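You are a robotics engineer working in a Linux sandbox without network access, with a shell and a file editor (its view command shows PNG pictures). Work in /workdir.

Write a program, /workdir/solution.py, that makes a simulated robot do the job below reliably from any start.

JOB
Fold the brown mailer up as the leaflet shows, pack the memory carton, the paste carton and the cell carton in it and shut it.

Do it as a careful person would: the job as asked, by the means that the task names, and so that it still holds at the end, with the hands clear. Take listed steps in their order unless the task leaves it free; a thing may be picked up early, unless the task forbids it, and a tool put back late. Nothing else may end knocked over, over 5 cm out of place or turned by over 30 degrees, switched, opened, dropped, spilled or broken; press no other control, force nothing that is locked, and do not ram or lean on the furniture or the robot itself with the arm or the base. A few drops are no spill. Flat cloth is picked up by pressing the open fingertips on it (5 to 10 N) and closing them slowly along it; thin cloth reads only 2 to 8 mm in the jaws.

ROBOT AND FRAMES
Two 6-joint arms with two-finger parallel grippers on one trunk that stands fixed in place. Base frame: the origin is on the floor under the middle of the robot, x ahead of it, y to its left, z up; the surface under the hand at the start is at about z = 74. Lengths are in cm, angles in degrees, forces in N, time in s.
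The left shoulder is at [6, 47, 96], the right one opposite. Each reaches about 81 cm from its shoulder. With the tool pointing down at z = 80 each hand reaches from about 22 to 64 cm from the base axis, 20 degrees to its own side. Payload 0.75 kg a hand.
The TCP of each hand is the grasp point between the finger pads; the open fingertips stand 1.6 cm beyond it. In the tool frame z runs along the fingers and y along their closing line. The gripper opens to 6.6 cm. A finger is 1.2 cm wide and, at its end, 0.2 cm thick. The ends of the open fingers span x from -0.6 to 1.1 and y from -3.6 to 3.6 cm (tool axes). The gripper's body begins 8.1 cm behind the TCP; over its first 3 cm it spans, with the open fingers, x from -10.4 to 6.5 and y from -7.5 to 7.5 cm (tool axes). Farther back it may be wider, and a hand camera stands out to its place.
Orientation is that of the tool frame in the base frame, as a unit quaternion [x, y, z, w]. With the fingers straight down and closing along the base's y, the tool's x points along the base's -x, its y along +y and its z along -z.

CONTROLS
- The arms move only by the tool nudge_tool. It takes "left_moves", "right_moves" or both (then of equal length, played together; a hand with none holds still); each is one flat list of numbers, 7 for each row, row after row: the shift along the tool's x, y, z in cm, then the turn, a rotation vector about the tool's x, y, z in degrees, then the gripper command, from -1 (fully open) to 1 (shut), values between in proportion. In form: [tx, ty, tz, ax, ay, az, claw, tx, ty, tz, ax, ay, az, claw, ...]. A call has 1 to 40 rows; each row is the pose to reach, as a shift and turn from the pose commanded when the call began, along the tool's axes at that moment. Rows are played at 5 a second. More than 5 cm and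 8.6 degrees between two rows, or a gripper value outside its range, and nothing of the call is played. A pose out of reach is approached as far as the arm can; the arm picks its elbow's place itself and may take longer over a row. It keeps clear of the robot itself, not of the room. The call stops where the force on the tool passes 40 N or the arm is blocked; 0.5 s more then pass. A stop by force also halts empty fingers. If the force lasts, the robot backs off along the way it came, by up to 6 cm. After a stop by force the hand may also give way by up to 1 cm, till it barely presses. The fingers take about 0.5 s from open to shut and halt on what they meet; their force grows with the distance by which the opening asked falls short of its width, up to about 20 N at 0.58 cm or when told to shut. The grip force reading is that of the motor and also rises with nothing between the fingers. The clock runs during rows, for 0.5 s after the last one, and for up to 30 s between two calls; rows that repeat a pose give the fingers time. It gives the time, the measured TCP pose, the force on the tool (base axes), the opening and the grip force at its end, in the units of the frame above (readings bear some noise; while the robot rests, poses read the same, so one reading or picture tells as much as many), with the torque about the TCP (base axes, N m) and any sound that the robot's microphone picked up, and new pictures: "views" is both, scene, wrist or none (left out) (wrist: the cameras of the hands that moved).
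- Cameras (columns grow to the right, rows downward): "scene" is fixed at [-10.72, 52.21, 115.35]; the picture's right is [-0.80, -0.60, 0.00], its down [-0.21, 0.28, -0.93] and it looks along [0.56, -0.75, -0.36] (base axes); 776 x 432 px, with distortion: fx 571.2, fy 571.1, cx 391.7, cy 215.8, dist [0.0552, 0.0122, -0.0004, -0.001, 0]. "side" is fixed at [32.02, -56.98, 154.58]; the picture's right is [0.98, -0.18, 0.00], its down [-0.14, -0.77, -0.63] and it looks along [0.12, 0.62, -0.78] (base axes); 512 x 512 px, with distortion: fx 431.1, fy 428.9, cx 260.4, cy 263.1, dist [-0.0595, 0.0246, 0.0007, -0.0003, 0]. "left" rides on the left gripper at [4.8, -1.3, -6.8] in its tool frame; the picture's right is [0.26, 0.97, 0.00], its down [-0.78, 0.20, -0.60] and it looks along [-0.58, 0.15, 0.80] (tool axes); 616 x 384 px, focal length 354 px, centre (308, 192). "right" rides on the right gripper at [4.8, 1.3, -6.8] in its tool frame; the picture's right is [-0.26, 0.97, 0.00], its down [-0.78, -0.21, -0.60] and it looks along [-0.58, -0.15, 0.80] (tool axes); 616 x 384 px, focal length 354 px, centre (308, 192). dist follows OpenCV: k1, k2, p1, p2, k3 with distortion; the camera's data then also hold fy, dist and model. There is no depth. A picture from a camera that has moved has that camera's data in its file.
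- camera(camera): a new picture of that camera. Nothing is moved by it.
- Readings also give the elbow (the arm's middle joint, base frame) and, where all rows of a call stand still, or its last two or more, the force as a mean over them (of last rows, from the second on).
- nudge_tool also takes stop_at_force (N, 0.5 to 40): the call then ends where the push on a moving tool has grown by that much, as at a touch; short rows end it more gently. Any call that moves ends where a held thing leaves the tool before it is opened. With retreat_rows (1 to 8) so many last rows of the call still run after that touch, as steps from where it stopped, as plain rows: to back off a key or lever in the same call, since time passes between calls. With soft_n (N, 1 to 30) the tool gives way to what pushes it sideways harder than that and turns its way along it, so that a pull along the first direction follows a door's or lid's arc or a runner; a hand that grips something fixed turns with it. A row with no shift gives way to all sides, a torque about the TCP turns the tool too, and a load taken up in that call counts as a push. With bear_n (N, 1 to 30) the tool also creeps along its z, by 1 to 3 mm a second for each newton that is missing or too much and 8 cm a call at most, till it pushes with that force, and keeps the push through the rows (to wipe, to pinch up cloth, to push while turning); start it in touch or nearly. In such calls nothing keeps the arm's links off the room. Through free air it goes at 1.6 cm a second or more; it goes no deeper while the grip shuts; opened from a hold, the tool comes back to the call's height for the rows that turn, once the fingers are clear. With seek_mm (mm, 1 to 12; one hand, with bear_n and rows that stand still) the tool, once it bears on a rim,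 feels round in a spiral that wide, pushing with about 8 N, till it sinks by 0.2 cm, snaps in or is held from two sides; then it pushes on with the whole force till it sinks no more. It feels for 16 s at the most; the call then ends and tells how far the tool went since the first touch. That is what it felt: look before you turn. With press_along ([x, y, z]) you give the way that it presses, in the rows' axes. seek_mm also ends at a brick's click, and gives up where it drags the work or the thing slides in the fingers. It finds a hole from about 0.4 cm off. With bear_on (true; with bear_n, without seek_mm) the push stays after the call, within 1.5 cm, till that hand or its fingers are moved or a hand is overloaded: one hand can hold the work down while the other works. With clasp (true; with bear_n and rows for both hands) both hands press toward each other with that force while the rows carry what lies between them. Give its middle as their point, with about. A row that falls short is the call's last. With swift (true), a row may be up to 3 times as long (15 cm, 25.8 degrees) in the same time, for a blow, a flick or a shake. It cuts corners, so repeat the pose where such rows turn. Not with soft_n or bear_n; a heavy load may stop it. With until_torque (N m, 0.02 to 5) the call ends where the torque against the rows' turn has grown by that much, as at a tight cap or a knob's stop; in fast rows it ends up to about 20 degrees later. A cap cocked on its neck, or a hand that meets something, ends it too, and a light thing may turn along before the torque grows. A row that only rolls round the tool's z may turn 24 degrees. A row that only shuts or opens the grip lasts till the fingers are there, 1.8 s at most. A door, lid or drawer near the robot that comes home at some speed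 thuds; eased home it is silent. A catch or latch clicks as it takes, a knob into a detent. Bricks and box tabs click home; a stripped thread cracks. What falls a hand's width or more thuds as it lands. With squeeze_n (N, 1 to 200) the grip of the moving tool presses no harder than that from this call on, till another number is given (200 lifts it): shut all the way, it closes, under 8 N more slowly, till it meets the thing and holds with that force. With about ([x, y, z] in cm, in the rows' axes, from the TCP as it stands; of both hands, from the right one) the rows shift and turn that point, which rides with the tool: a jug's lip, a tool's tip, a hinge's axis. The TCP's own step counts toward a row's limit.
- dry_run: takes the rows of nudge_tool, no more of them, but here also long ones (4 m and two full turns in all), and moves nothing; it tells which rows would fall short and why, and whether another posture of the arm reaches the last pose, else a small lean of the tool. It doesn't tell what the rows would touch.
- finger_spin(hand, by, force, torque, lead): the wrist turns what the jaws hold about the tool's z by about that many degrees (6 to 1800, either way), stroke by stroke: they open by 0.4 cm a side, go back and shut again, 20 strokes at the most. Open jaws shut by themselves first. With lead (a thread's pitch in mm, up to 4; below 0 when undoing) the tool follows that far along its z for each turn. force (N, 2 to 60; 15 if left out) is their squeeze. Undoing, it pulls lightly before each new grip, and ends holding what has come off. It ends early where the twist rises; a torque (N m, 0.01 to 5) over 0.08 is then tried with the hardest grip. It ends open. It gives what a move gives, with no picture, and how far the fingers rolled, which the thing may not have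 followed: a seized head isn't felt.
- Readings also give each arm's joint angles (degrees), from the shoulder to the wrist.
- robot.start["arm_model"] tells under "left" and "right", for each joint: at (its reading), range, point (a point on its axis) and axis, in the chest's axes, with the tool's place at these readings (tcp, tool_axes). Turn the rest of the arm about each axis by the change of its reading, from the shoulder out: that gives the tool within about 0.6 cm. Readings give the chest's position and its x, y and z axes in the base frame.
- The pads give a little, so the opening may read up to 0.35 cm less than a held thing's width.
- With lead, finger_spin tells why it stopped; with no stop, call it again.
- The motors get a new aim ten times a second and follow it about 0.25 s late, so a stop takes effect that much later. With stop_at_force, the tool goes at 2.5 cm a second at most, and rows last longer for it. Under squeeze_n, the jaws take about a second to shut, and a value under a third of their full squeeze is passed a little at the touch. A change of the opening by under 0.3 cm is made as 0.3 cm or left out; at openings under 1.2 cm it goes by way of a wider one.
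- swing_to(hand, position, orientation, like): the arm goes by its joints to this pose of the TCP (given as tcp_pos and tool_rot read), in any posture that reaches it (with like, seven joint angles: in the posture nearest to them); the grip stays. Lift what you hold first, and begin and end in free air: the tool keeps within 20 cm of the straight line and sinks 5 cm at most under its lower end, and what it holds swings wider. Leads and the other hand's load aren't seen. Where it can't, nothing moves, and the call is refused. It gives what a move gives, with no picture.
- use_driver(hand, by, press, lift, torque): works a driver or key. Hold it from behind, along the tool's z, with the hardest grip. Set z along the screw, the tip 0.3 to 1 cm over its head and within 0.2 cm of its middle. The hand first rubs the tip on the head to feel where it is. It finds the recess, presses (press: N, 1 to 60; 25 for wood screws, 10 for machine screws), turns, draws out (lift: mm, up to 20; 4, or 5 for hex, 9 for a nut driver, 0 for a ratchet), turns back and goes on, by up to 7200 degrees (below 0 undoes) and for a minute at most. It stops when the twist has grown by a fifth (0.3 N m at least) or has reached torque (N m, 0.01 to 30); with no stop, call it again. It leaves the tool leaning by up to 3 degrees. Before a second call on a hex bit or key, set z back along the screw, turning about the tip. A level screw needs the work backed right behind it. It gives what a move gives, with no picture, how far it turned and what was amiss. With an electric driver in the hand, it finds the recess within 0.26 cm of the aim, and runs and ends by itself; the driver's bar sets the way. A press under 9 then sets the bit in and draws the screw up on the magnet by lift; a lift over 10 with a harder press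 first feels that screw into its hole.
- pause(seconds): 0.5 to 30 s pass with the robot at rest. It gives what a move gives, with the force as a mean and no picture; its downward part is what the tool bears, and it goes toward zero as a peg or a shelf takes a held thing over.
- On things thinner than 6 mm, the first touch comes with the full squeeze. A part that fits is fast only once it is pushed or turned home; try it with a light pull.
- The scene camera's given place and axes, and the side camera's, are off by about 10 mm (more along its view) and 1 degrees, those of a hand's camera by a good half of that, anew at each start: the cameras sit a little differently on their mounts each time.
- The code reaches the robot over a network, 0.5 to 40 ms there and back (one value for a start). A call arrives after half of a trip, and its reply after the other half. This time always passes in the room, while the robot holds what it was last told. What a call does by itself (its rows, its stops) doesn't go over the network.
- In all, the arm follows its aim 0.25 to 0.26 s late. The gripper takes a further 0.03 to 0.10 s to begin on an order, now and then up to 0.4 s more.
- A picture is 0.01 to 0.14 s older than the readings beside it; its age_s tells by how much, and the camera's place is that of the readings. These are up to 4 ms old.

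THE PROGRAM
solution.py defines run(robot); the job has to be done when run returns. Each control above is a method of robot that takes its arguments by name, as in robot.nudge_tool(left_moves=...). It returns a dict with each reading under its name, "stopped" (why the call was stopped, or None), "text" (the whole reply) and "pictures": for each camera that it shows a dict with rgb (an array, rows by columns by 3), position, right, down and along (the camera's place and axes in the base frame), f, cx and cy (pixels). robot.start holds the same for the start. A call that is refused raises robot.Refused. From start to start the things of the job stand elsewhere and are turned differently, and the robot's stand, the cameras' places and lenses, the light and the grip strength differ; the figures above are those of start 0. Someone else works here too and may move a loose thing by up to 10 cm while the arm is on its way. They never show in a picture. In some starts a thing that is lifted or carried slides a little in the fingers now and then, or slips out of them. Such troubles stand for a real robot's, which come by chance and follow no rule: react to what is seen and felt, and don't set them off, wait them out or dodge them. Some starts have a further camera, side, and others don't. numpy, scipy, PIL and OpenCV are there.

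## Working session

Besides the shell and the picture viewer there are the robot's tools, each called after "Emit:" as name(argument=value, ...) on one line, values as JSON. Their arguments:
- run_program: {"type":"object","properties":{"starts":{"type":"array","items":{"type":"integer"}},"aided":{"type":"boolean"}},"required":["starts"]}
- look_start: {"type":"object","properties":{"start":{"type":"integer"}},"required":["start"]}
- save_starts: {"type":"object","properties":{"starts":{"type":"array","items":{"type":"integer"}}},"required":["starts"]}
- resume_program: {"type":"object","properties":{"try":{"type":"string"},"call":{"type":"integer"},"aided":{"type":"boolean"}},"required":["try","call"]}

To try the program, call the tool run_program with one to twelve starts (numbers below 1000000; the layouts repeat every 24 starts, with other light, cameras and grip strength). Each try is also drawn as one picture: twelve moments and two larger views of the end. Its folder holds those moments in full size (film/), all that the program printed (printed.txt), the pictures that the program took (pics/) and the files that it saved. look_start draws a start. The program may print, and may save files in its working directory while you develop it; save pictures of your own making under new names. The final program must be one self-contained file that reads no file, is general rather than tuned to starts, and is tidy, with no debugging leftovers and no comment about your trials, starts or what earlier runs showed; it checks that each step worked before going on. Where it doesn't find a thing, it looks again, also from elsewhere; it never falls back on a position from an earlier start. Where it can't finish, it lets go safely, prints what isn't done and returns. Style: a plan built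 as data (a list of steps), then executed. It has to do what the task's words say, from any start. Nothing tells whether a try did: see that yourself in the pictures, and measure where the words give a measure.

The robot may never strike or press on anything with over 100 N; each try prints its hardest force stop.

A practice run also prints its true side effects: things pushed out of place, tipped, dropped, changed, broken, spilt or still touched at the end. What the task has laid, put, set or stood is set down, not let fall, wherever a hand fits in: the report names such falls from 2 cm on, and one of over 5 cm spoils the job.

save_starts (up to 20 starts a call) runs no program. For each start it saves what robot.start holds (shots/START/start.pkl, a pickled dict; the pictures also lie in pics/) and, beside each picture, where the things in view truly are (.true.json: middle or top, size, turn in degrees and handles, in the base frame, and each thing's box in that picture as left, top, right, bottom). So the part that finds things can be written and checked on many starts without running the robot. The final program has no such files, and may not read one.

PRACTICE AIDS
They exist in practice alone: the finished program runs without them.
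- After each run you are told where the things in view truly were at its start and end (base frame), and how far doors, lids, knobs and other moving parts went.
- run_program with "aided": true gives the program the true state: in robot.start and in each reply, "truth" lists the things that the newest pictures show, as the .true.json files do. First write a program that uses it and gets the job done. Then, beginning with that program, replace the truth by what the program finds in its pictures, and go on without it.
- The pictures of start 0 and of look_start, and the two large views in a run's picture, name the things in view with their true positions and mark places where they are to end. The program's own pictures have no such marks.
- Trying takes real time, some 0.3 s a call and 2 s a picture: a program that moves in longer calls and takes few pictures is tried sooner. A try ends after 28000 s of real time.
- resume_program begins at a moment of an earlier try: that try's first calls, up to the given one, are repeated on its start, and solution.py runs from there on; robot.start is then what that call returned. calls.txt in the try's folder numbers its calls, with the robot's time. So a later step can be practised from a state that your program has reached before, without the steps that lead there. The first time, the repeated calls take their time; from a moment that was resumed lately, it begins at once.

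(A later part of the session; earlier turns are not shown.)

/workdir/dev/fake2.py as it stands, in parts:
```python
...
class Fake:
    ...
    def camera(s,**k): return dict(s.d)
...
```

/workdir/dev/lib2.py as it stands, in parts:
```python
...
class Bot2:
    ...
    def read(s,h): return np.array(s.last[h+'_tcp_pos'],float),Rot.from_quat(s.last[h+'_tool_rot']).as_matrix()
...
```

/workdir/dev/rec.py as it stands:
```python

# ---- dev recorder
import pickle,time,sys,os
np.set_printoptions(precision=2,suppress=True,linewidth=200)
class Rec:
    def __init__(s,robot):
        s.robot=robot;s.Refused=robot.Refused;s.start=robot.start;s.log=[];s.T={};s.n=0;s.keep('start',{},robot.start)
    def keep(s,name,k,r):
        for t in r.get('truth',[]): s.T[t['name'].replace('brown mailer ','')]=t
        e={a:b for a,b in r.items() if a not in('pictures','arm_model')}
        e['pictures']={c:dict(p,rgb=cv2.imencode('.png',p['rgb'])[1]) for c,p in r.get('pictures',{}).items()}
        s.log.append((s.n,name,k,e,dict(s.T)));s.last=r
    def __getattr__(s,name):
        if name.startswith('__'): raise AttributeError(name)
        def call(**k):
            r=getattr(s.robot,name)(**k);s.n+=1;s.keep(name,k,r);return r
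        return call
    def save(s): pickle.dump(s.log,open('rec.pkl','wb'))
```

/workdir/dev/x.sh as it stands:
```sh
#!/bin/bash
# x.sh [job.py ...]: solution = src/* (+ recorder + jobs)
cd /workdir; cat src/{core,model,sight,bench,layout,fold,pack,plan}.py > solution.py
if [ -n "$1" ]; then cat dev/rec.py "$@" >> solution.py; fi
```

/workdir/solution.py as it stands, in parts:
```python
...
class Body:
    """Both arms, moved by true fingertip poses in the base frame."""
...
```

View /tmp/m.png

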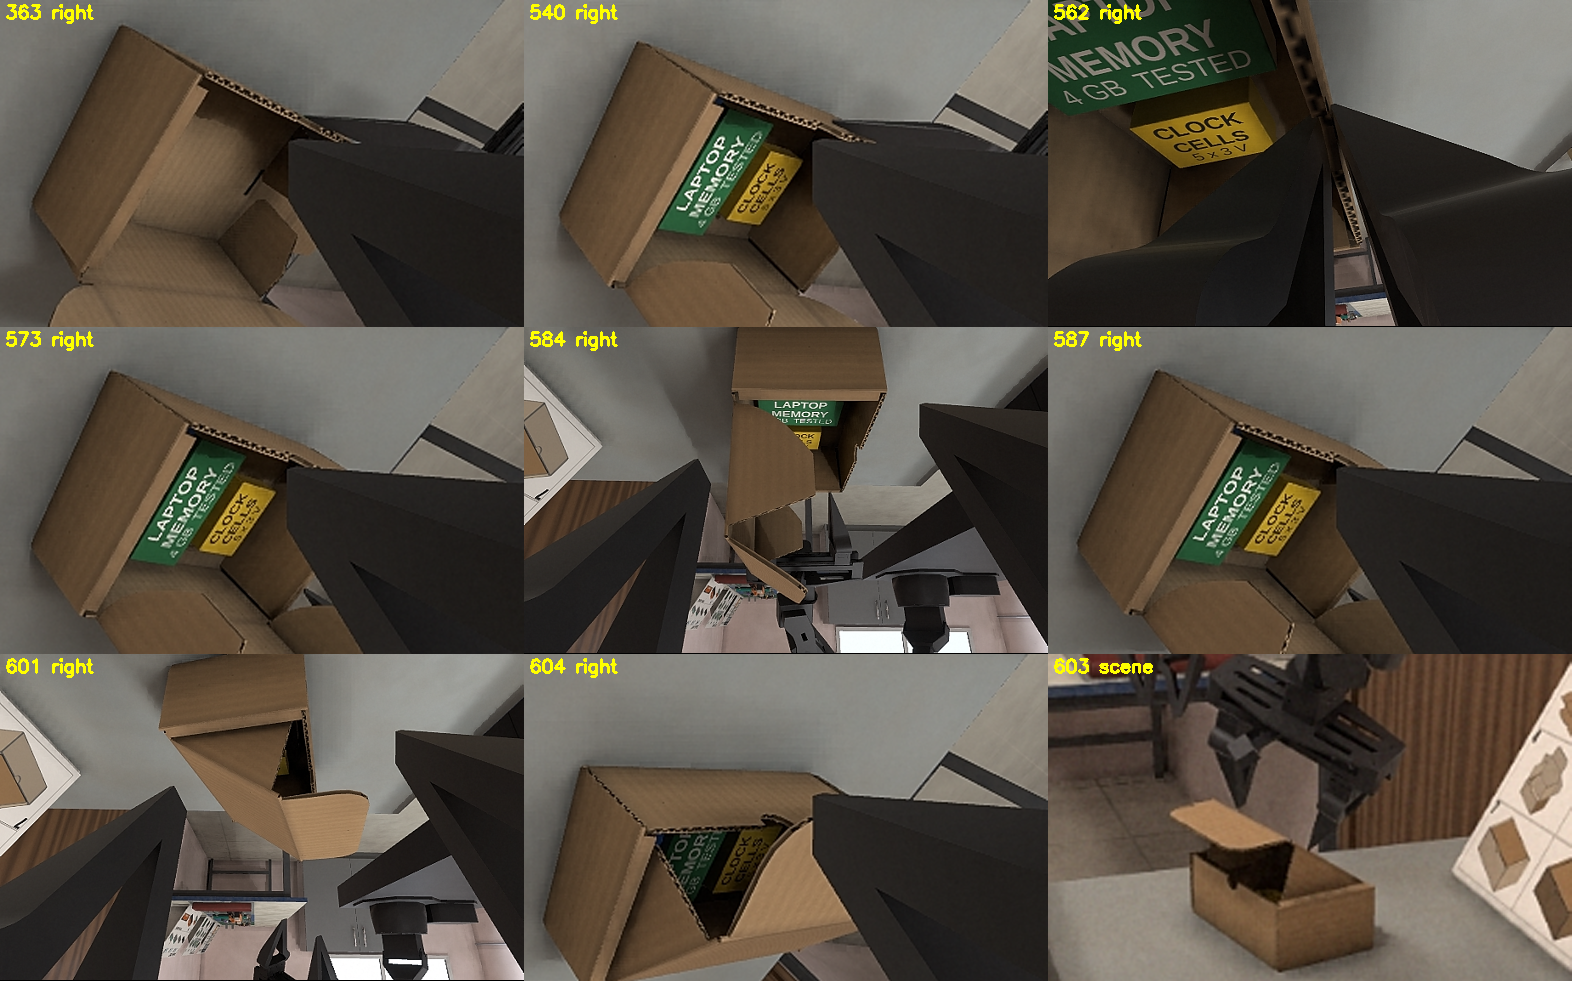

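```bash
cd /workdir; cat dev/aid.py; cat /tmp/cfg.py; cat dev/d.py
```

```text
# ---- dev: logging, truth override, resume
import builtins
AID=globals().get('AID',False);RESUME=globals().get('RESUME');UPTO=globals().get('UPTO');FROM=globals().get('FROM')
STATES={};TRACKS=[];LOGF=open('log.txt','w')
def log(*a): builtins.print(*a,file=LOGF,flush=True)
def short(n): return ''.join(w[0] for w in n.split()).upper().replace('LW','Lw').replace('RW','Rw') if 'wing' in n else ''.join(w[0] for w in n.split()).upper()
def tname(n): return n.replace('lid wing','wing').replace('tuck flap','tuck')
def tplace(t,m=0): return vec(*t['centre'][:2],wrap(t['yaw']+90*m))
def state(B):
    return pickle.loads(pickle.dumps(dict(mounts=B.mounts,place=B.mailer.place,folds=B.folds,cartons={n:c.place for n,c in B.cartons.items()},
        table=None if B.table is None else np.packbits([B.table,B.tables]),flat=B.flat_place,blanks=[b.place for b in B.blanks],locked=B.locked,laid=B.laid,clicks=B.body.clicks,
        holder=B.holder and (B.holder[0].side,B.holder[1].__name__),T=B.body.robot.T,
        arms={h:dict(offset=a.offset,shift=a.shift,drift=a.drift,lens=a.lens,command=a.command,read=a.read,width=a.width,force=a.force,goal=dict(a.goal.__dict__)) for h,a in B.body.arms.items()})))
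def restore(B,s,folders=None):
    B.mounts=s['mounts'];B.mailer.place[:]=s['place'];B.folds.update(s['folds']);B.flat_place=s['flat'];B.blanks=[Mailer(p) for p in s['blanks']];B.locked=s['locked']
    for n,p in s['cartons'].items(): B.cartons[n].place[:]=p
    B.laid=s.get('laid') or {n for n in CARTONS if B.mailer.holds(B.cartons[n])}
    if s['table'] is not None: B.table,B.tables=np.unpackbits(s['table'])[:2*CELLS[...,0].size].reshape(2,*CELLS.shape[:2])>0;B.clutter=hindrance(B)>0
    for h,d in s['arms'].items(): B.body[h].__dict__.update(d,goal=Hand(**d['goal']))
    B.holder=s['holder'] and (Folder(B,s['holder'][0]),getattr(Folder,s['holder'][1]))
Worker.__eq__=lambda a,b:a.side==b.side
def fresh(R,k):
    F={}
    for e in R.log[-k:]:
        for t in e[3].get('truth',[]): F[tname(t['name'].replace('brown mailer ',''))]=t
    return F
_track=Bench.track;SAID={}
def track(B,views):
    outcomes=B.outcomes;R=B.body.robot;s=state(B);t0=time.process_time();err=None;creases=list(outcomes[0])
    try: _track(B,views)
    except Failed as e: err=e
    F=fresh(R,len(views));TRACKS.append(dict(n=R.n,k=len(views),creases=creases,outcomes=outcomes,state=s,F=F,place=B.mailer.place.copy(),folds=dict(B.folds)))
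    o=f'  #{R.n} t{B.body.reply["time_s"]:.0f} cpu{time.process_time()-t0:.1f}'
    if 'brown mailer' in F:
        m=F['brown mailer'];p=tplace(m,1);d=B.mailer.place[:3]-p;d[2]=wrap(d[2]);o+=f" M{p.round(1).tolist()} e{d.round(1).tolist()}"+(f" tilt{m['tilt']}" if m['tilt'] else '')
    for n in CREASES:
        if n in F:
            v=F[n]['now'];d=B.folds[n]-v
            if abs(SAID.get(n,0)-v)>2.5 or abs(d)>5 or n in creases: o+=f' {short(n)}={v:.0f}'+(f'({d:+.0f})' if abs(d)>3 else '');SAID[n]=v
            if AID: B.folds[n]=v
        elif n in creases: o+=f' {short(n)}=?({B.folds[n]:.0f})'
    log(o.replace(', ',','),err or '')
    if err and not AID: raise err
Bench.track=track
_fit=Bench.fit_carton
def fit_carton(B,name,views,*a,**k):
    R=B.body.robot;s=state(B);ok=_fit(B,name,views,*a,**k);t=R.T.get(name+' carton');c=B.cartons[name];o=f'  #{R.n} {name}{"" if c.size[1]>c.size[2] else "/side"} {ok:.2f} {c.place.round(1).tolist()}'
    TRACKS.append(dict(n=R.n,k=len(views),carton=name,state=s,F=fresh(R,len(views)),place=c.place.copy(),a=a,kw=k))
    if t:
        d=np.r_[c.point(0,0,c.size[2]/2)-t['centre'],(c.place[2]-t['yaw']+90)%180-90];o+=f" e{d.round(1).tolist()} tilt{t['tilt']}"
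    log(o.replace(', ',','));return ok
Bench.fit_carton=fit_carton
_note=Body.note
def note(b,r):
    _note(b,r);x=[l for l in r['text'].split('\n') if 'hear' in l]
    if x or r['stopped']: log(f'  #{b.robot.n}',*x,str(r['stopped'] or '')[:110])
Body.note=note
_achieve=achieve
def achieve(B,step):
    if not hasattr(step,'raw'):
        step.raw=step.act
        def act():
            R=B.body.robot;STATES[R.n]=dict(state(B),top=B.top);log(f'#{R.n} {step.what}')
            try: step.raw()
            except Failed as e: log(f'  #{R.n} FAILED {e}');raise
        step.act=act
    return _achieve(B,step)
def print(*a): pass
def run(robot):
    R=Rec(robot);first=0
    if RESUME:
        old=pickle.load(open(f'/workdir/runs/{RESUME[0]}/states.pkl','rb'));s=old['states'][RESUME[1]];R.n=RESUME[1];R.T=s['T'];first=s['top']
        R.start=dict(robot.start,pictures=old['pictures'])
        for h in SIDES:
            a=s['arms'][h];R.start.update({h+'_tcp_pos':a['read'][0],h+'_tool_rot':Rotation.from_matrix(a['read'][1]).as_quat(),h+'_grip_width':a['width'],h+'_wrist_force':a['force']})
        R.start.setdefault('time_s',0)
    B=Bench(R);end='END'
    if RESUME: restore(B,s)
    try:
        if 'job' in globals(): B.top=first;job(B)
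        else:
            for B.top,step in enumerate(make_plan(B)):
                if B.top<first: continue
                if step.what==UPTO: STATES[R.n]=dict(state(B),top=B.top);break
                if not achieve(B,step): recover(B);end='NOT DONE '+step.what;break
    except Exception:
        import traceback;end=traceback.format_exc()[-600:]
    finally:
        log(f'#{R.n}',end);builtins.print(end);R.save()
        pickle.dump(dict(states=STATES,tracks=TRACKS,pictures={c:dict(p,rgb=None) for c,p in R.start['pictures'].items()}),open('states.pkl','wb'))
NOSIDE={147,154,161,166}
SLIP={144:[('memory','pack',None,.1)],149:[('paste','carry','travel',.6),('cell','pack',None,.9)],164:[('paste','pack','travel',.5)]}
# d.py run from to [side]: per-call details in the mailer's frame
exec(open('/workdir/dev/v.py').read())
_a=open('/workdir/dev/aid.py').read();exec(_a[_a.index('def short'):_a.index('Worker.__eq__')])
def load(run):
    R=Replay(run);S=pickle.load(open(f'/workdir/runs/{run}/states.pkl','rb'));return R,S
def bench_at(R,S,s,n):
    st=dict(R.get(0),pictures=S['pictures'])
    for h in SIDES:
        a=s['arms'][h];st.update({h+'_tcp_pos':a['read'][0],h+'_tool_rot':Rotation.from_matrix(a['read'][1]).as_quat(),h+'_grip_width':a['width'],h+'_wrist_force':a['force']})
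    B=Bench(Rb(st));restore(B,pickle.loads(pickle.dumps(s)));return B
def views_at(R,B,n,k):
    i=[e[0] for e in R.log].index(n);V=[]
    for j in range(i-k+1,i+1):
        for c,p in R.get(j)['pictures'].items(): V.append(View(c,p,B.body,B.mounts[c]))
    return V
def details(run,a,b,sides=None):
    R,S=load(run);tr=[t for t in S['tracks'] if 'creases' in t and 'brown mailer' in t['F']];t=min(tr,key=lambda t:abs(t['n']-a));B=bench_at(R,S,t['state'],a)
    g=np.median([u['place'][:2]-u['F']['brown mailer']['centre'][:2] for u in sorted(tr,key=lambda t:abs(t['n']-a))[:5]],0);said={}
    for n,name,k,e,T in R.log:
        if not a<=n<=b or name=='camera': continue
        m=T['brown mailer'];p=tplace(m,1);o=vec(*p[:2]+g,74);M=rot_z(p[2]);s=f"#{n} M{p[0]:.1f},{p[1]:.1f},{p[2]:.0f}"+(f",t{m['tilt']}" if m['tilt'] else '')
        for c,v in T.items():
            if 'now' in v and abs(said.get(c,0)-v['now'])>1.5: said[c]=v['now'];s+=f" {short(tname(c))}={v['now']:.0f}"
        for h in SIDES:
            if h+'_moves' in k or sides and h[0] in sides:
                A=B.body[h];A.take(e);s+=f" |{h[0]}{len(k.get(h+'_moves',[]))//7} w{A.width:.1f} "+' '.join(str((M.T@(A.now(f).tip-o)).round(1).tolist()).replace(' ','') for f in((1,-1) if A.width>.5 else(0,)))+f" F{(M.T@A.force).round().astype(int).tolist()}".replace(', ',',')
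        print(s,*[l for l in e['text'].split('\n') if 'hear' in l],str(e['stopped'] or '')[:60])
if __name__=='__main__' and len(sys.argv)>3 and sys.argv[0].endswith('d.py'): details(sys.argv[1],int(sys.argv[2]),int(sys.argv[3]),*sys.argv[4:])
```

```bash
cd /workdir; cat > dev/spy.py <<'E'

# ---- dev: pictures (for the truth) after every call of some strokes
import inspect as _ins
SPY=globals().get('SPY',('shut_lid',))
_send=Body.send
def send(b,plan,options):
    try: _send(b,plan,options)
    finally:
        fs=[f.function for f in _ins.stack(0)]
        if any(s in fs for s in SPY) and not any(s in fs for s in('view_profile','approach','withdraw')):
            for c in b.robot.start['pictures']:
                if c!='right': b.robot.camera(camera=c)
Body.send=send
E
echo "SPY=('shut_lid',)" > /tmp/cfg.py; dev/x.sh /tmp/cfg.py dev/aid.py dev/spy.py; python3 -c "import ast;ast.parse(open('/workdir/solution.py').read())"
```

```text
(no output)
```

Emit:
run_program(starts=[189,171,172,186,170,174,180,187], aided=true)

```text
start 189: the program ran to its end; ended at 1217 s after 646 calls; force stops 0; side effects: none; picture: runs/074_start189/film.png
truly, at the start (base frame, cm): brown mailer middle [37.4, -30.7, 74.1], turned -78.0 degrees; memory carton middle [28.0, -1.7, 74.8], turned 27.0 degrees; brown mailer inside top [37.8, -30.6, 74.3], turned -78.0 degrees; paste carton middle [51.2, -3.7, 74.9], turned 102.0 degrees; cell carton middle [59.6, -4.8, 74.8], turned -177.0 degrees; brown mailer right outer wall middle [39.9, -42.4, 74.1], turned to -0.0 degrees (shut 90.0, open 0.0); brown mailer right wall top middle [40.7, -45.8, 74.1], turned to -0.0 degrees (shut 90.0, open 0.0); brown mailer right back ear middle [47.6, -39.5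, 74.1], turned to 0.0 degrees (shut 90.0, open 0.0); brown mailer right inner wall middle [41.4, -49.1, 74.1], turned to -0.0 degrees (shut 90.0, open 0.0); brown mailer right front ear middle [31.7, -42.9, 74.1], turned to -0.0 degrees (shut 90.0, open 0.0); brown mailer back wall middle [45.5, -28.9, 74.1], turned to -0.0 degrees (shut 90.0, open 0.0); brown mailer front wall middle [29.3, -32.5, 74.1], turned to 0.0 degrees (shut 90.0, open 0.0); brown mailer right lid wing middle [55.6, -37.0, 74.1], turned to 0.0 degrees (shut 90.0, open 0.0); brown mailer lid middle [53.4, -27.2, 74.1], turned to -0.0 degrees (shut 90.0, open 0.0); brown mailer left back ear middle [43.1, -18.4, 74.1], turned to 0.0 degrees (shut 90.0, open 0.0); brown mailer left outer wall middle [34.8, -19.0, 74.1], turned to -0.0 degrees (shut 90.0, open 0.0)
truly, at the end (base frame, cm): brown mailer right wall top middle [40.7, -19.4, 80.5], turned to 80.7 degrees (shut 90.0, open 0.0); brown mailer left wall top middle [40.9, -2.3, 80.5], turned to 83.3 degrees (shut 90.0, open 0.0); brown mailer right outer wall middle [40.7, -19.7, 77.3], turned to 89.6 degrees (shut 90.0, open 0.0); brown mailer right lid wing middle [40.8, -18.6, 77.9], turned to 89.1 degrees (shut 90.0, open 0.0); brown mailer right inner wall middle [40.7, -19.0, 77.5], turned to 98.5 degrees (shut 90.0, open 0.0); brown mailer left outer wall middle [40.9, -2.0, 77.3], turned to 89.6 degrees (shut 90.0, open 0.0); brown mailer left inner wall middle [40.9, -2.7, 77.5], turned to 96.0 degrees (shut 90.0, open 0.0); brown mailer left lid wing middle [41.0, -3.4, 77.9], turned to 95.5 degrees (shut 90.0, open 0.0); brown mailer lid middle [40.8, -10.8, 80.2], turned to 91.5 degrees (shut 90.0, open 0.0); brown mailer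 front wall middle [35.6, -10.8, 77.3], turned to 89.2 degrees (shut 90.0, open 0.0); brown mailer tuck flap middle [35.9, -10.8, 77.2], turned to 88.1 degrees (shut 90.0, open 0.0); brown mailer back wall middle [45.9, -10.9, 77.3], turned to 91.2 degrees (shut 90.0, open 0.0); leaflet middle [75.5, -22.1, 87.3], turned -91.0 degrees
truly, parts that move: brown mailer right outer wall turns from 90 (shut) to 0 (open) degrees: -0 at the start, -0 to 90.4 on the way, 89.6 at the end; brown mailer right wall top turns from 90 (shut) to 0 (open) degrees: -0 at the start, -0 to 92.1 on the way, 80.7 at the end; brown mailer right back ear turns from 90 (shut) to 0 (open) degrees: 0 at the start, -22.3 to 149.5 on the way, 89.5 at the end; brown mailer right inner wall turns from 90 (shut) to 0 (open) degrees: -0 at the start, -0 to 113.1 on the way, 98.5 at the end; brown mailer right front ear turns from 90 (shut) to 0 (open) degrees: -0 at the start, -12 to 162.6 on the way, 89.6 at the end; brown mailer back wall turns from 90 (shut) to 0 (open) degrees: -0 at the start, -0 to 92.7 on the way, 91.2 at the end; brown mailer front wall turns from 90 (shut) to 0 (open) degrees: 0 at the start, 0 to 141.4 on the way, 89.2 at the end; brown mailer right lid wing turns from 90 (shut) to 0 (open) degrees: 0 at the start, 0 to 150.3 on the way, 89.1 at the end
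END

start 171: the program ran to its end; ended at 1335 s after 768 calls; force stops 1, the hardest at 40 N; side effects: none; picture: runs/074_start171/film.png
truly, at the start (base frame, cm): brown mailer middle [41.8, -16.0, 74.1], turned 123.0 degrees; memory carton middle [35.2, 18.8, 74.8], turned -90.0 degrees; brown mailer inside top [41.4, -16.2, 74.3], turned 123.0 degrees; paste carton middle [58.5, 9.2, 74.9], turned -135.0 degrees; cell carton middle [46.0, 19.9, 74.8], turned -157.0 degrees; brown mailer right back ear middle [29.1, -11.4, 74.1], turned to 0.0 degrees (shut 90.0, open 0.0); brown mailer right outer wall middle [35.3, -5.9, 74.1], turned to -0.0 degrees (shut 90.0, open 0.0); brown mailer right wall top middle [33.4, -3.0, 74.1], turned to -0.0 degrees (shut 90.0, open 0.0); brown mailer back wall middle [34.8, -20.5, 74.1], turned to -0.0 degrees (shut 90.0, open 0.0); brown mailer right inner wall middle [31.6, -0.1, 74.1], turned to -0.0 degrees (shut 90.0, open 0.0); brown mailer right lid wing middle [22.5, -16.5, 74.1], turned to 0.0 degrees (shut 90.0, open 0.0); brown mailer right front ear middle [42.8, -2.5, 74.1], turned to -0.0 degrees (shut 90.0, open 0.0); brown mailer lid middle [27.9, -24.9, 74.1], turned to -0.0 degrees (shut 90.0, open 0.0); brown mailer front wall middle [48.7, -11.5, 74.1], turned to 0.0 degrees (shut 90.0, open 0.0); brown mailer left back ear middle [40.7, -29.5, 74.1], turned to 0.0 degrees (shut 90.0, open 0.0); brown mailer left outer wall middle [48.2, -26.1, 74.1], turned to -0.0 degrees (shut 90.0, open 0.0)
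truly, at the end (base frame, cm): brown mailer right wall top middle [39.8, -18.8, 80.5], turned to 82.9 degrees (shut 90.0, open 0.0); brown mailer left wall top middle [41.0, -1.8, 80.5], turned to 83.2 degrees (shut 90.0, open 0.0); brown mailer right outer wall middle [39.8, -19.1, 77.3], turned to 89.6 degrees (shut 90.0, open 0.0); brown mailer right inner wall middle [39.9, -18.4, 77.5], turned to 96.4 degrees (shut 90.0, open 0.0); brown mailer right lid wing middle [40.0, -17.8, 77.9], turned to 93.8 degrees (shut 90.0, open 0.0); brown mailer left outer wall middle [41.0, -1.4, 77.3], turned to 89.6 degrees (shut 90.0, open 0.0); brown mailer left inner wall middle [41.0, -2.1, 77.5], turned to 96.1 degrees (shut 90.0, open 0.0); brown mailer left lid wing middle [41.1, -2.7, 77.9], turned to 92.9 degrees (shut 90.0, open 0.0); brown mailer lid middle [40.4, -10.3, 80.2], turned to 91.5 degrees (shut 90.0, open 0.0); brown mailer front wall middle [35.2, -9.9, 77.3], turned to 89.2 degrees (shut 90.0, open 0.0); brown mailer tuck flap middle [35.5, -9.9, 77.2], turned to 88.1 degrees (shut 90.0, open 0.0); brown mailer back wall middle [45.5, -10.6, 77.3], turned to 91.2 degrees (shut 90.0, open 0.0); washing basket middle [40.0, -59.0, 75.7], turned -90.0 degrees; screen cloth middle [44.0, -61.5, 76.4], its own corners [[36.9, -52.5, 74.5], [35.0, -59.0, 74.5], [51.7, -65.8, 77.8], [50.2, -56.3, 76.7]], 29% lying open; cloth tray middle [63.5, -62.0, 75.2], turned -90.0 degrees
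truly, parts that move: brown mailer right back ear turns from 90 (shut) to 0 (open) degrees: 0 at the start, -20.9 to 152 on the way, 89.4 at the end; brown mailer right outer wall turns from 90 (shut) to 0 (open) degrees: -0 at the start, -0 to 90.4 on the way, 89.6 at the end; brown mailer right wall top turns from 90 (shut) to 0 (open) degrees: -0 at the start, -0 to 97.3 on the way, 82.9 at the end; brown mailer back wall turns from 90 (shut) to 0 (open) degrees: -0 at the start, -0.1 to 92.7 on the way, 91.2 at the end; brown mailer right inner wall turns from 90 (shut) to 0 (open) degrees: -0 at the start, -0 to 112.3 on the way, 96.4 at the end; brown mailer right lid wing turns from 90 (shut) to 0 (open) degrees: 0 at the start, 0 to 158.3 on the way, 93.8 at the end; brown mailer right front ear turns from 90 (shut) to 0 (open) degrees: -0 at the start, -13.6 to 154.8 on the way, 89.4 at the end; brown mailer lid turns from 90 (shut) to 0 (open) degrees: -0 at the start, -5.5 to 91.5 on the way, 91.5 at the end
END

start 172: the program ran to its end; ended at 1236 s after 652 calls; force stops 1, the hardest at 49 N; side effects: none; picture: runs/074_start172/film.png
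truly, at the start (base frame, cm): brown mailer middle [40.5, -23.2, 74.1], turned -99.0 degrees; memory carton middle [37.0, 11.1, 74.8], turned -165.0 degrees; brown mailer inside top [40.9, -23.2, 74.3], turned -99.0 degrees; paste carton middle [47.3, 9.4, 74.9], turned -87.0 degrees; cell carton middle [57.4, 3.4, 74.8], turned -112.0 degrees; brown mailer front wall middle [32.3, -21.8, 74.1], turned to 0.0 degrees (shut 90.0, open 0.0); brown mailer left inner wall middle [43.5, -4.5, 74.1], turned to -0.0 degrees (shut 90.0, open 0.0); brown mailer right outer wall middle [38.6, -35.0, 74.1], turned to -0.0 degrees (shut 90.0, open 0.0); brown mailer right front ear middle [30.7, -32.5, 74.1], turned to -0.0 degrees (shut 90.0, open 0.0); brown mailer back wall middle [48.7, -24.5, 74.1], turned to -0.0 degrees (shut 90.0, open 0.0); brown mailer right wall top middle [38.0, -38.5, 74.1], turned to -0.0 degrees (shut 90.0, open 0.0); brown mailer left wall top middle [43.0, -7.9, 74.1], turned to -0.0 degrees (shut 90.0, open 0.0); brown mailer right back ear middle [46.8, -35.1, 74.1], turned to 0.0 degrees (shut 90.0, open 0.0); brown mailer left front ear middle [34.2, -11.2, 74.1], turned to -0.0 degrees (shut 90.0, open 0.0); brown mailer left outer wall middle [42.4, -11.3, 74.1], turned to -0.0 degrees (shut 90.0, open 0.0); brown mailer right inner wall middle [37.5, -41.8, 74.1], turned to -0.0 degrees (shut 90.0, open 0.0)
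truly, at the end (base frame, cm): brown mailer left wall top middle [40.7, -0.7, 80.5], turned to 83.8 degrees (shut 90.0, open 0.0); brown mailer right wall top middle [41.8, -17.7, 80.5], turned to 80.1 degrees (shut 90.0, open 0.0); brown mailer left outer wall middle [40.7, -0.3, 77.3], turned to 89.6 degrees (shut 90.0, open 0.0); brown mailer left inner wall middle [40.7, -1.0, 77.5], turned to 95.5 degrees (shut 90.0, open 0.0); brown mailer left lid wing middle [40.9, -1.9, 78.0], turned to 99.9 degrees (shut 90.0, open 0.0); brown mailer right outer wall middle [41.8, -18.0, 77.3], turned to 89.6 degrees (shut 90.0, open 0.0); brown mailer right inner wall middle [41.8, -17.3, 77.5], turned to 99.2 degrees (shut 90.0, open 0.0); brown mailer right lid wing middle [41.9, -16.7, 77.9], turned to 93.1 degrees (shut 90.0, open 0.0); brown mailer lid middle [41.3, -9.2, 80.2], turned to 91.5 degrees (shut 90.0, open 0.0); brown mailer front wall middle [36.1, -9.5, 77.3], turned to 89.2 degrees (shut 90.0, open 0.0); brown mailer tuck flap middle [36.4, -9.5, 77.2], turned to 88.1 degrees (shut 90.0, open 0.0); brown mailer back wall middle [46.3, -8.8, 77.3], turned to 91.1 degrees (shut 90.0, open 0.0); washing basket middle [40.0, -64.0, 75.7], turned -90.0 degrees; screen cloth middle [44.0, -66.5, 76.4], its own corners [[36.9, -57.5, 74.5], [35.0, -64.0, 74.5], [51.7, -70.8, 77.8], [50.2, -61.3, 76.7]], 29% lying open
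truly, parts that move: brown mailer front wall turns from 90 (shut) to 0 (open) degrees: 0 at the start, 0 to 143 on the way, 89.2 at the end; brown mailer left inner wall turns from 90 (shut) to 0 (open) degrees: -0 at the start, -0.1 to 116.4 on the way, 95.5 at the end; brown mailer right outer wall turns from 90 (shut) to 0 (open) degrees: -0 at the start, -0 to 90.4 on the way, 89.6 at the end; brown mailer right front ear turns from 90 (shut) to 0 (open) degrees: -0 at the start, -15.8 to 159 on the way, 89.5 at the end; brown mailer back wall turns from 90 (shut) to 0 (open) degrees: -0 at the start, -0.1 to 92.7 on the way, 91.1 at the end; brown mailer right wall top turns from 90 (shut) to 0 (open) degrees: -0 at the start, -0 to 89.8 on the way, 80.1 at the end; brown mailer left wall top turns from 90 (shut) to 0 (open) degrees: -0 at the start, -0 to 98.3 on the way, 83.8 at the end; brown mailer right back ear turns from 90 (shut) to 0 (open) degrees: 0 at the start, -17.8 to 149.1 on the way, 89.5 at the end
END

start 186: the program ran to its end; ended at 1180 s after 612 calls; force stops 0; side effects: none; picture: runs/074_start186/film.png
truly, at the start (base frame, cm): brown mailer middle [35.2, -33.4, 74.1], turned -154.0 degrees; memory carton middle [30.4, -6.1, 74.8], turned 165.0 degrees; brown mailer inside top [35.3, -33.8, 74.3], turned -154.0 degrees; paste carton middle [38.1, 3.7, 74.9], turned -128.0 degrees; cell carton middle [55.1, -6.4, 74.8], turned 76.0 degrees; brown mailer back wall middle [38.9, -40.8, 74.1], turned to -0.0 degrees (shut 90.0, open 0.0); brown mailer right outer wall middle [24.4, -38.7, 74.1], turned to -0.0 degrees (shut 90.0, open 0.0); brown mailer right back ear middle [29.2, -45.5, 74.1], turned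 to 0.0 degrees (shut 90.0, open 0.0); brown mailer front wall middle [31.5, -26.0, 74.1], turned to 0.0 degrees (shut 90.0, open 0.0); brown mailer left front ear middle [41.1, -21.3, 74.1], turned to -0.0 degrees (shut 90.0, open 0.0); brown mailer right wall top middle [21.3, -40.3, 74.1], turned to -0.0 degrees (shut 90.0, open 0.0); brown mailer right front ear middle [21.9, -30.9, 74.1], turned to -0.0 degrees (shut 90.0, open 0.0); brown mailer lid middle [42.5, -48.1, 74.1], turned to -0.0 degrees (shut 90.0, open 0.0); brown mailer left back ear middle [48.4, -35.9, 74.1], turned to 0.0 degrees (shut 90.0, open 0.0); brown mailer left outer wall middle [45.9, -28.0, 74.1], turned to -0.0 degrees (shut 90.0, open 0.0); brown mailer right lid wing middle [33.5, -52.6, 74.1], turned to 0.0 degrees (shut 90.0, open 0.0)
truly, at the end (base frame, cm): brown mailer right wall top middle [41.6, -19.4, 80.5], turned to 82.4 degrees (shut 90.0, open 0.0); brown mailer left wall top middle [41.2, -2.3, 80.5], turned to 82.8 degrees (shut 90.0, open 0.0); brown mailer right outer wall middle [41.6, -19.7, 77.3], turned to 89.6 degrees (shut 90.0, open 0.0); brown mailer right inner wall middle [41.5, -19.0, 77.5], turned to 96.9 degrees (shut 90.0, open 0.0); brown mailer right lid wing middle [41.7, -18.3, 77.9], turned to 95.0 degrees (shut 90.0, open 0.0); brown mailer left outer wall middle [41.2, -2.0, 77.3], turned to 89.6 degrees (shut 90.0, open 0.0); brown mailer left inner wall middle [41.2, -2.7, 77.5], turned to 96.4 degrees (shut 90.0, open 0.0); brown mailer left lid wing middle [41.4, -3.2, 77.9], turned to 92.7 degrees (shut 90.0, open 0.0); brown mailer lid middle [41.4, -10.8, 80.2], turned to 91.5 degrees (shut 90.0, open 0.0); brown mailer front wall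 middle [36.2, -10.9, 77.3], turned to 89.3 degrees (shut 90.0, open 0.0); brown mailer tuck flap middle [36.5, -10.9, 77.2], turned to 88.1 degrees (shut 90.0, open 0.0); brown mailer back wall middle [46.5, -10.7, 77.3], turned to 91.1 degrees (shut 90.0, open 0.0)
truly, parts that move: brown mailer back wall turns from 90 (shut) to 0 (open) degrees: -0 at the start, -0.1 to 92.7 on the way, 91.1 at the end; brown mailer right outer wall turns from 90 (shut) to 0 (open) degrees: -0 at the start, -0 to 90.4 on the way, 89.6 at the end; brown mailer right back ear turns from 90 (shut) to 0 (open) degrees: 0 at the start, -24.9 to 153.6 on the way, 89.4 at the end; brown mailer front wall turns from 90 (shut) to 0 (open) degrees: 0 at the start, 0 to 142.3 on the way, 89.3 at the end; brown mailer left front ear turns from 90 (shut) to 0 (open) degrees: -0 at the start, -14 to 163.3 on the way, 89.6 at the end; brown mailer right wall top turns from 90 (shut) to 0 (open) degrees: -0 at the start, -0 to 98 on the way, 82.4 at the end; brown mailer right front ear turns from 90 (shut) to 0 (open) degrees: -0 at the start, -14.1 to 159.5 on the way, 89.5 at the end; brown mailer lid turns from 90 (shut) to 0 (open) degrees: -0 at the start, -5.2 to 91.5 on the way, 91.5 at the end
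END

start 170: the program ran to its end; ended at 1215 s after 629 calls; force stops 0; side effects: none; picture: runs/074_start170/film.png
truly, at the start (base frame, cm): brown mailer middle [34.8, -22.5, 74.1], turned -91.0 degrees; memory carton middle [36.5, 15.2, 74.8], turned 180.0 degrees; brown mailer inside top [35.2, -22.6, 74.3], turned -91.0 degrees; paste carton middle [40.3, 4.2, 74.9], turned 103.0 degrees; cell carton middle [53.6, 3.8, 74.8], turned -54.0 degrees; brown mailer left inner wall middle [35.2, -3.7, 74.1], turned to -0.0 degrees (shut 90.0, open 0.0); brown mailer left wall top middle [35.1, -7.1, 74.1], turned to -0.0 degrees (shut 90.0, open 0.0); brown mailer left outer wall middle [35.1, -10.6, 74.1], turned to -0.0 degrees (shut 90.0, open 0.0); brown mailer left front ear middle [26.9, -11.6, 74.1], turned to -0.0 degrees (shut 90.0, open 0.0); brown mailer left back ear middle [43.2, -12.0, 74.1], turned to 0.0 degrees (shut 90.0, open 0.0); brown mailer back wall middle [43.1, -22.7, 74.1], turned to -0.0 degrees (shut 90.0, open 0.0); brown mailer front wall middle [26.6, -22.4, 74.1], turned to 0.0 degrees (shut 90.0, open 0.0); brown mailer right outer wall middle [34.6, -34.5, 74.1], turned to -0.0 degrees (shut 90.0, open 0.0); brown mailer right back ear middle [42.8, -33.5, 74.1], turned to 0.0 degrees (shut 90.0, open 0.0); brown mailer right front ear middle [26.5, -33.1, 74.1], turned to -0.0 degrees (shut 90.0, open 0.0); brown mailer lid middle [51.3, -22.9, 74.1], turned to -0.0 degrees (shut 90.0, open 0.0)
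truly, at the end (base frame, cm): brown mailer right wall top middle [40.9, -18.8, 80.5], turned to 83.0 degrees (shut 90.0, open 0.0); brown mailer left wall top middle [40.4, -1.8, 80.5], turned to 83.2 degrees (shut 90.0, open 0.0); brown mailer right outer wall middle [40.9, -19.2, 77.3], turned to 89.6 degrees (shut 90.0, open 0.0); brown mailer left outer wall middle [40.4, -1.5, 77.3], turned to 89.6 degrees (shut 90.0, open 0.0); brown mailer right lid wing middle [41.0, -18.0, 77.9], turned to 89.5 degrees (shut 90.0, open 0.0); brown mailer right inner wall middle [40.9, -18.5, 77.5], turned to 96.3 degrees (shut 90.0, open 0.0); brown mailer left inner wall middle [40.4, -2.2, 77.5], turned to 96.1 degrees (shut 90.0, open 0.0); brown mailer left lid wing middle [40.5, -2.8, 77.9], turned to 94.2 degrees (shut 90.0, open 0.0); brown mailer lid middle [40.7, -10.3, 80.2], turned to 91.5 degrees (shut 90.0, open 0.0); brown mailer front wall middle [35.4, -10.5, 77.3], turned to 89.2 degrees (shut 90.0, open 0.0); brown mailer tuck flap middle [35.7, -10.5, 77.2], turned to 88.1 degrees (shut 90.0, open 0.0); brown mailer back wall middle [45.7, -10.2, 77.3], turned to 91.2 degrees (shut 90.0, open 0.0); washing basket middle [40.0, -64.0, 75.7], turned -90.0 degrees; screen cloth middle [44.0, -66.5, 76.4], its own corners [[36.9, -57.5, 74.5], [35.0, -64.0, 74.5], [51.7, -70.8, 77.8], [50.2, -61.3, 76.7]], 29% lying open
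truly, parts that move: brown mailer left inner wall turns from 90 (shut) to 0 (open) degrees: -0 at the start, -0.1 to 112.6 on the way, 96.1 at the end; brown mailer left wall top turns from 90 (shut) to 0 (open) degrees: -0 at the start, -0 to 98.3 on the way, 83.2 at the end; brown mailer left outer wall turns from 90 (shut) to 0 (open) degrees: -0 at the start, -0.2 to 90.4 on the way, 89.6 at the end; brown mailer left front ear turns from 90 (shut) to 0 (open) degrees: -0 at the start, -11.8 to 165.9 on the way, 90 at the end; brown mailer left back ear turns from 90 (shut) to 0 (open) degrees: 0 at the start, -23.2 to 150.7 on the way, 89.5 at the end; brown mailer back wall turns from 90 (shut) to 0 (open) degrees: -0 at the start, -0.1 to 92.9 on the way, 91.2 at the end; brown mailer front wall turns from 90 (shut) to 0 (open) degrees: 0 at the start, 0 to 142.2 on the way, 89.2 at the end; brown mailer right outer wall turns from 90 (shut) to 0 (open) degrees: -0 at the start, -0 to 90.4 on the way, 89.6 at the end
END

start 174: the program ran to its end; ended at 1175 s after 658 calls; force stops 0; side effects: none; picture: runs/074_start174/film.png
truly, at the start (base frame, cm): brown mailer middle [37.9, -13.4, 74.1], turned -108.0 degrees; memory carton middle [40.0, 20.3, 74.8], turned 137.0 degrees; brown mailer inside top [38.3, -13.5, 74.3], turned -108.0 degrees; paste carton middle [57.8, 10.0, 74.9], turned 21.0 degrees; cell carton middle [49.0, 12.3, 74.8], turned 95.0 degrees; brown mailer front wall middle [30.1, -10.8, 74.1], turned to 0.0 degrees (shut 90.0, open 0.0); brown mailer right front ear middle [26.9, -21.1, 74.1], turned to -0.0 degrees (shut 90.0, open 0.0); brown mailer right outer wall middle [34.2, -24.8, 74.1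], turned to -0.0 degrees (shut 90.0, open 0.0); brown mailer back wall middle [45.8, -15.9, 74.1], turned to -0.0 degrees (shut 90.0, open 0.0); brown mailer right wall top middle [33.2, -28.1, 74.1], turned to 0.0 degrees (shut 90.0, open 0.0); brown mailer left front ear middle [33.5, -0.6, 74.1], turned to -0.0 degrees (shut 90.0, open 0.0); brown mailer right back ear middle [42.4, -26.1, 74.1], turned to 0.0 degrees (shut 90.0, open 0.0); brown mailer left outer wall middle [41.6, -1.9, 74.1], turned to -0.0 degrees (shut 90.0, open 0.0); brown mailer right inner wall middle [32.1, -31.3, 74.1], turned to 0.0 degrees (shut 90.0, open 0.0); brown mailer left back ear middle [49.0, -5.6, 74.1], turned to 0.0 degrees (shut 90.0, open 0.0); brown mailer left wall top middle [42.7, 1.4, 74.1], turned to -0.0 degrees (shut 90.0, open 0.0)
truly, at the end (base frame, cm): brown mailer right wall top middle [40.3, -18.7, 80.5], turned to 79.8 degrees (shut 90.0, open 0.0); brown mailer left wall top middle [42.1, -1.7, 80.5], turned to 82.0 degrees (shut 90.0, open 0.0); brown mailer right outer wall middle [40.3, -19.0, 77.3], turned to 89.6 degrees (shut 90.0, open 0.0); brown mailer right inner wall middle [40.4, -18.3, 77.5], turned to 99.4 degrees (shut 90.0, open 0.0); brown mailer right lid wing middle [40.6, -17.6, 77.9], turned to 95.5 degrees (shut 90.0, open 0.0); brown mailer left outer wall middle [42.1, -1.4, 77.3], turned to 89.6 degrees (shut 90.0, open 0.0); brown mailer left inner wall middle [42.0, -2.1, 77.5], turned to 97.3 degrees (shut 90.0, open 0.0); brown mailer left lid wing middle [42.1, -2.7, 77.9], turned to 94.9 degrees (shut 90.0, open 0.0); brown mailer lid middle [41.2, -10.2, 80.2], turned to 91.4 degrees (shut 90.0, open 0.0); brown mailer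 front wall middle [36.0, -9.7, 77.3], turned to 89.2 degrees (shut 90.0, open 0.0); brown mailer tuck flap middle [36.3, -9.7, 77.2], turned to 88.2 degrees (shut 90.0, open 0.0); brown mailer back wall middle [46.3, -10.7, 77.3], turned to 91.2 degrees (shut 90.0, open 0.0); washing basket middle [40.0, -54.0, 75.7], turned -90.0 degrees; screen cloth middle [44.0, -56.5, 76.4], its own corners [[36.9, -47.5, 74.5], [35.0, -54.0, 74.5], [51.7, -60.8, 77.8], [50.2, -51.3, 76.7]], 29% lying open; cloth tray middle [63.5, -57.0, 75.2], turned -90.0 degrees; leaflet middle [81.2, 7.3, 87.3], turned -89.0 degrees
truly, parts that move: brown mailer front wall turns from 90 (shut) to 0 (open) degrees: 0 at the start, 0 to 140.7 on the way, 89.2 at the end; brown mailer right front ear turns from 90 (shut) to 0 (open) degrees: -0 at the start, -10 to 153.9 on the way, 89.5 at the end; brown mailer right outer wall turns from 90 (shut) to 0 (open) degrees: -0 at the start, -0 to 90.4 on the way, 89.6 at the end; brown mailer back wall turns from 90 (shut) to 0 (open) degrees: -0 at the start, -0.1 to 92.7 on the way, 91.2 at the end; brown mailer right wall top turns from 90 (shut) to 0 (open) degrees: 0 at the start, 0 to 95.3 on the way, 79.8 at the end; brown mailer left front ear turns from 90 (shut) to 0 (open) degrees: -0 at the start, -8.6 to 162.6 on the way, 89.5 at the end; brown mailer right back ear turns from 90 (shut) to 0 (open) degrees: 0 at the start, -18.9 to 149.4 on the way, 89.5 at the end; brown mailer left outer wall turns from 90 (shut) to 0 (open) degrees: -0 at the start, -0.2 to 90.4 on the way, 89.6 at the end
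END

start 180: the program ran to its end; ended at 1167 s after 624 calls; force stops 0; side effects: none; picture: runs/074_start180/film.png
truly, at the start (base frame, cm): brown mailer middle [41.9, -22.4, 74.1], turned -95.0 degrees; memory carton middle [41.4, 11.7, 74.8], turned -48.0 degrees; brown mailer inside top [42.3, -22.4, 74.3], turned -95.0 degrees; paste carton middle [55.4, 4.1, 74.9], turned 132.0 degrees; cell carton middle [51.9, 14.2, 74.8], turned 36.0 degrees; brown mailer front wall middle [33.7, -21.6, 74.1], turned to 0.0 degrees (shut 90.0, open 0.0); brown mailer left inner wall middle [43.6, -3.6, 74.1], turned to -0.0 degrees (shut 90.0, open 0.0); brown mailer left front ear middle [34.8, -10.9, 74.1], turned to -0.0 degrees (shut 90.0, open 0.0); brown mailer right front ear middle [32.8, -32.3, 74.1], turned to -0.0 degrees (shut 90.0, open 0.0); brown mailer left wall top middle [43.3, -6.9, 74.1], turned to -0.0 degrees (shut 90.0, open 0.0); brown mailer left outer wall middle [43.0, -10.4, 74.1], turned to -0.0 degrees (shut 90.0, open 0.0); brown mailer right outer wall middle [40.8, -34.3, 74.1], turned to -0.0 degrees (shut 90.0, open 0.0); brown mailer back wall middle [50.2, -23.1, 74.1], turned to -0.0 degrees (shut 90.0, open 0.0); brown mailer right wall top middle [40.5, -37.8, 74.1], turned to -0.0 degrees (shut 90.0, open 0.0); brown mailer left back ear middle [51.0, -12.4, 74.1], turned to 0.0 degrees (shut 90.0, open 0.0); brown mailer right back ear middle [49.1, -33.8, 74.1], turned to 0.0 degrees (shut 90.0, open 0.0)
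truly, at the end (base frame, cm): brown mailer right wall top middle [39.6, -19.6, 80.5], turned to 82.2 degrees (shut 90.0, open 0.0); brown mailer left wall top middle [40.0, -2.6, 80.5], turned to 80.8 degrees (shut 90.0, open 0.0); brown mailer right outer wall middle [39.5, -19.9, 77.3], turned to 89.6 degrees (shut 90.0, open 0.0); brown mailer right inner wall middle [39.6, -19.2, 77.5], turned to 97.1 degrees (shut 90.0, open 0.0); brown mailer right lid wing middle [39.7, -18.7, 77.9], turned to 92.8 degrees (shut 90.0, open 0.0); brown mailer left outer wall middle [40.0, -2.2, 77.3], turned to 89.6 degrees (shut 90.0, open 0.0); brown mailer left inner wall middle [40.0, -3.0, 77.5], turned to 98.4 degrees (shut 90.0, open 0.0); brown mailer left lid wing middle [40.2, -3.6, 77.9], turned to 96.0 degrees (shut 90.0, open 0.0); brown mailer lid middle [39.8, -11.1, 80.2], turned to 91.5 degrees (shut 90.0, open 0.0); brown mailer front wall middle [34.6, -11.0, 77.3], turned to 89.2 degrees (shut 90.0, open 0.0); brown mailer tuck flap middle [34.9, -11.0, 77.2], turned to 88.1 degrees (shut 90.0, open 0.0); brown mailer back wall middle [44.9, -11.2, 77.3], turned to 91.2 degrees (shut 90.0, open 0.0); washing basket middle [40.0, -64.0, 75.7], turned -90.0 degrees; screen cloth middle [44.0, -66.5, 76.4], its own corners [[36.9, -57.5, 74.5], [35.0, -64.0, 74.5], [51.7, -70.8, 77.8], [50.2, -61.3, 76.7]], 29% lying open
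truly, parts that move: brown mailer front wall turns from 90 (shut) to 0 (open) degrees: 0 at the start, 0 to 141.9 on the way, 89.2 at the end; brown mailer left inner wall turns from 90 (shut) to 0 (open) degrees: -0 at the start, -0.1 to 112.7 on the way, 98.4 at the end; brown mailer left front ear turns from 90 (shut) to 0 (open) degrees: -0 at the start, -11.4 to 165.6 on the way, 89.6 at the end; brown mailer right front ear turns from 90 (shut) to 0 (open) degrees: -0 at the start, -13.3 to 156.8 on the way, 89.4 at the end; brown mailer left wall top turns from 90 (shut) to 0 (open) degrees: -0 at the start, -0 to 98.3 on the way, 80.8 at the end; brown mailer left outer wall turns from 90 (shut) to 0 (open) degrees: -0 at the start, -0.2 to 90.4 on the way, 89.6 at the end; brown mailer right outer wall turns from 90 (shut) to 0 (open) degrees: -0 at the start, -0 to 90.4 on the way, 89.6 at the end; brown mailer back wall turns from 90 (shut) to 0 (open) degrees: -0 at the start, -0.1 to 92.7 on the way, 91.2 at the end
END

start 187: the program ran to its end; ended at 1247 s after 663 calls; force stops 0; side effects: none; picture: runs/074_start187/film.png
truly, at the start (base frame, cm): brown mailer middle [51.7, -24.4, 74.1], turned 143.0 degrees; memory carton middle [53.4, 5.1, 74.8], turned -64.0 degrees; brown mailer inside top [51.4, -24.7, 74.3], turned 143.0 degrees; paste carton middle [38.9, 13.2, 74.9], turned -138.0 degrees; cell carton middle [30.7, 5.0, 74.8], turned 108.0 degrees; brown mailer right back ear middle [38.2, -24.5, 74.1], turned to 0.0 degrees (shut 90.0, open 0.0); brown mailer right wall top middle [39.3, -15.1, 74.1], turned to -0.0 degrees (shut 90.0, open 0.0); brown mailer right outer wall middle [42.1, -17.2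, 74.1], turned to -0.0 degrees (shut 90.0, open 0.0); brown mailer right inner wall middle [36.6, -13.1, 74.1], turned to -0.0 degrees (shut 90.0, open 0.0); brown mailer right lid wing middle [33.8, -31.5, 74.1], turned to 0.0 degrees (shut 90.0, open 0.0); brown mailer back wall middle [46.7, -31.0, 74.1], turned to -0.0 degrees (shut 90.0, open 0.0); brown mailer right front ear middle [47.9, -11.4, 74.1], turned to -0.0 degrees (shut 90.0, open 0.0); brown mailer lid middle [41.8, -37.5, 74.1], turned to -0.0 degrees (shut 90.0, open 0.0); brown mailer front wall middle [56.6, -17.7, 74.1], turned to 0.0 degrees (shut 90.0, open 0.0); brown mailer tuck flap middle [37.2, -43.8, 74.1], turned to -0.0 degrees (shut 90.0, open 0.0); brown mailer left back ear middle [55.4, -37.3, 74.1], turned to 0.0 degrees (shut 90.0, open 0.0)
truly, at the end (base frame, cm): brown mailer right wall top middle [41.7, -18.4, 80.5], turned to 84.2 degrees (shut 90.0, open 0.0); brown mailer left wall top middle [41.5, -1.3, 80.5], turned to 82.5 degrees (shut 90.0, open 0.0); brown mailer right outer wall middle [41.7, -18.7, 77.3], turned to 89.6 degrees (shut 90.0, open 0.0); brown mailer left outer wall middle [41.5, -1.0, 77.3], turned to 89.6 degrees (shut 90.0, open 0.0); brown mailer right inner wall middle [41.7, -18.0, 77.5], turned to 95.1 degrees (shut 90.0, open 0.0); brown mailer right lid wing middle [41.9, -17.4, 77.9], turned to 94.5 degrees (shut 90.0, open 0.0); brown mailer left inner wall middle [41.5, -1.7, 77.5], turned to 96.7 degrees (shut 90.0, open 0.0); brown mailer left lid wing middle [41.7, -2.3, 77.9], turned to 94.0 degrees (shut 90.0, open 0.0); brown mailer lid middle [41.6, -9.9, 80.2], turned to 91.5 degrees (shut 90.0, open 0.0); brown mailer front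 wall middle [36.4, -9.9, 77.3], turned to 89.2 degrees (shut 90.0, open 0.0); brown mailer tuck flap middle [36.7, -9.9, 77.2], turned to 88.1 degrees (shut 90.0, open 0.0); brown mailer back wall middle [46.7, -9.8, 77.3], turned to 91.1 degrees (shut 90.0, open 0.0); washing basket middle [40.0, -64.0, 75.7], turned -90.0 degrees; screen cloth middle [44.0, -66.5, 76.4], its own corners [[36.9, -57.5, 74.5], [35.0, -64.0, 74.5], [51.7, -70.8, 77.8], [50.2, -61.3, 76.7]], 29% lying open
truly, parts that move: brown mailer right back ear turns from 90 (shut) to 0 (open) degrees: 0 at the start, -21.3 to 152.4 on the way, 89.4 at the end; brown mailer right wall top turns from 90 (shut) to 0 (open) degrees: -0 at the start, -0 to 97.7 on the way, 84.2 at the end; brown mailer right outer wall turns from 90 (shut) to 0 (open) degrees: -0 at the start, -0 to 90.4 on the way, 89.6 at the end; brown mailer right inner wall turns from 90 (shut) to 0 (open) degrees: -0 at the start, -0 to 112.6 on the way, 95.1 at the end; brown mailer right lid wing turns from 90 (shut) to 0 (open) degrees: 0 at the start, 0 to 159.7 on the way, 94.5 at the end; brown mailer back wall turns from 90 (shut) to 0 (open) degrees: -0 at the start, -0 to 92.7 on the way, 91.1 at the end; brown mailer right front ear turns from 90 (shut) to 0 (open) degrees: -0 at the start, -14 to 158.8 on the way, 89.4 at the end; brown mailer lid turns from 90 (shut) to 0 (open) degrees: -0 at the start, -5.2 to 91.5 on the way, 91.5 at the end
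END
```

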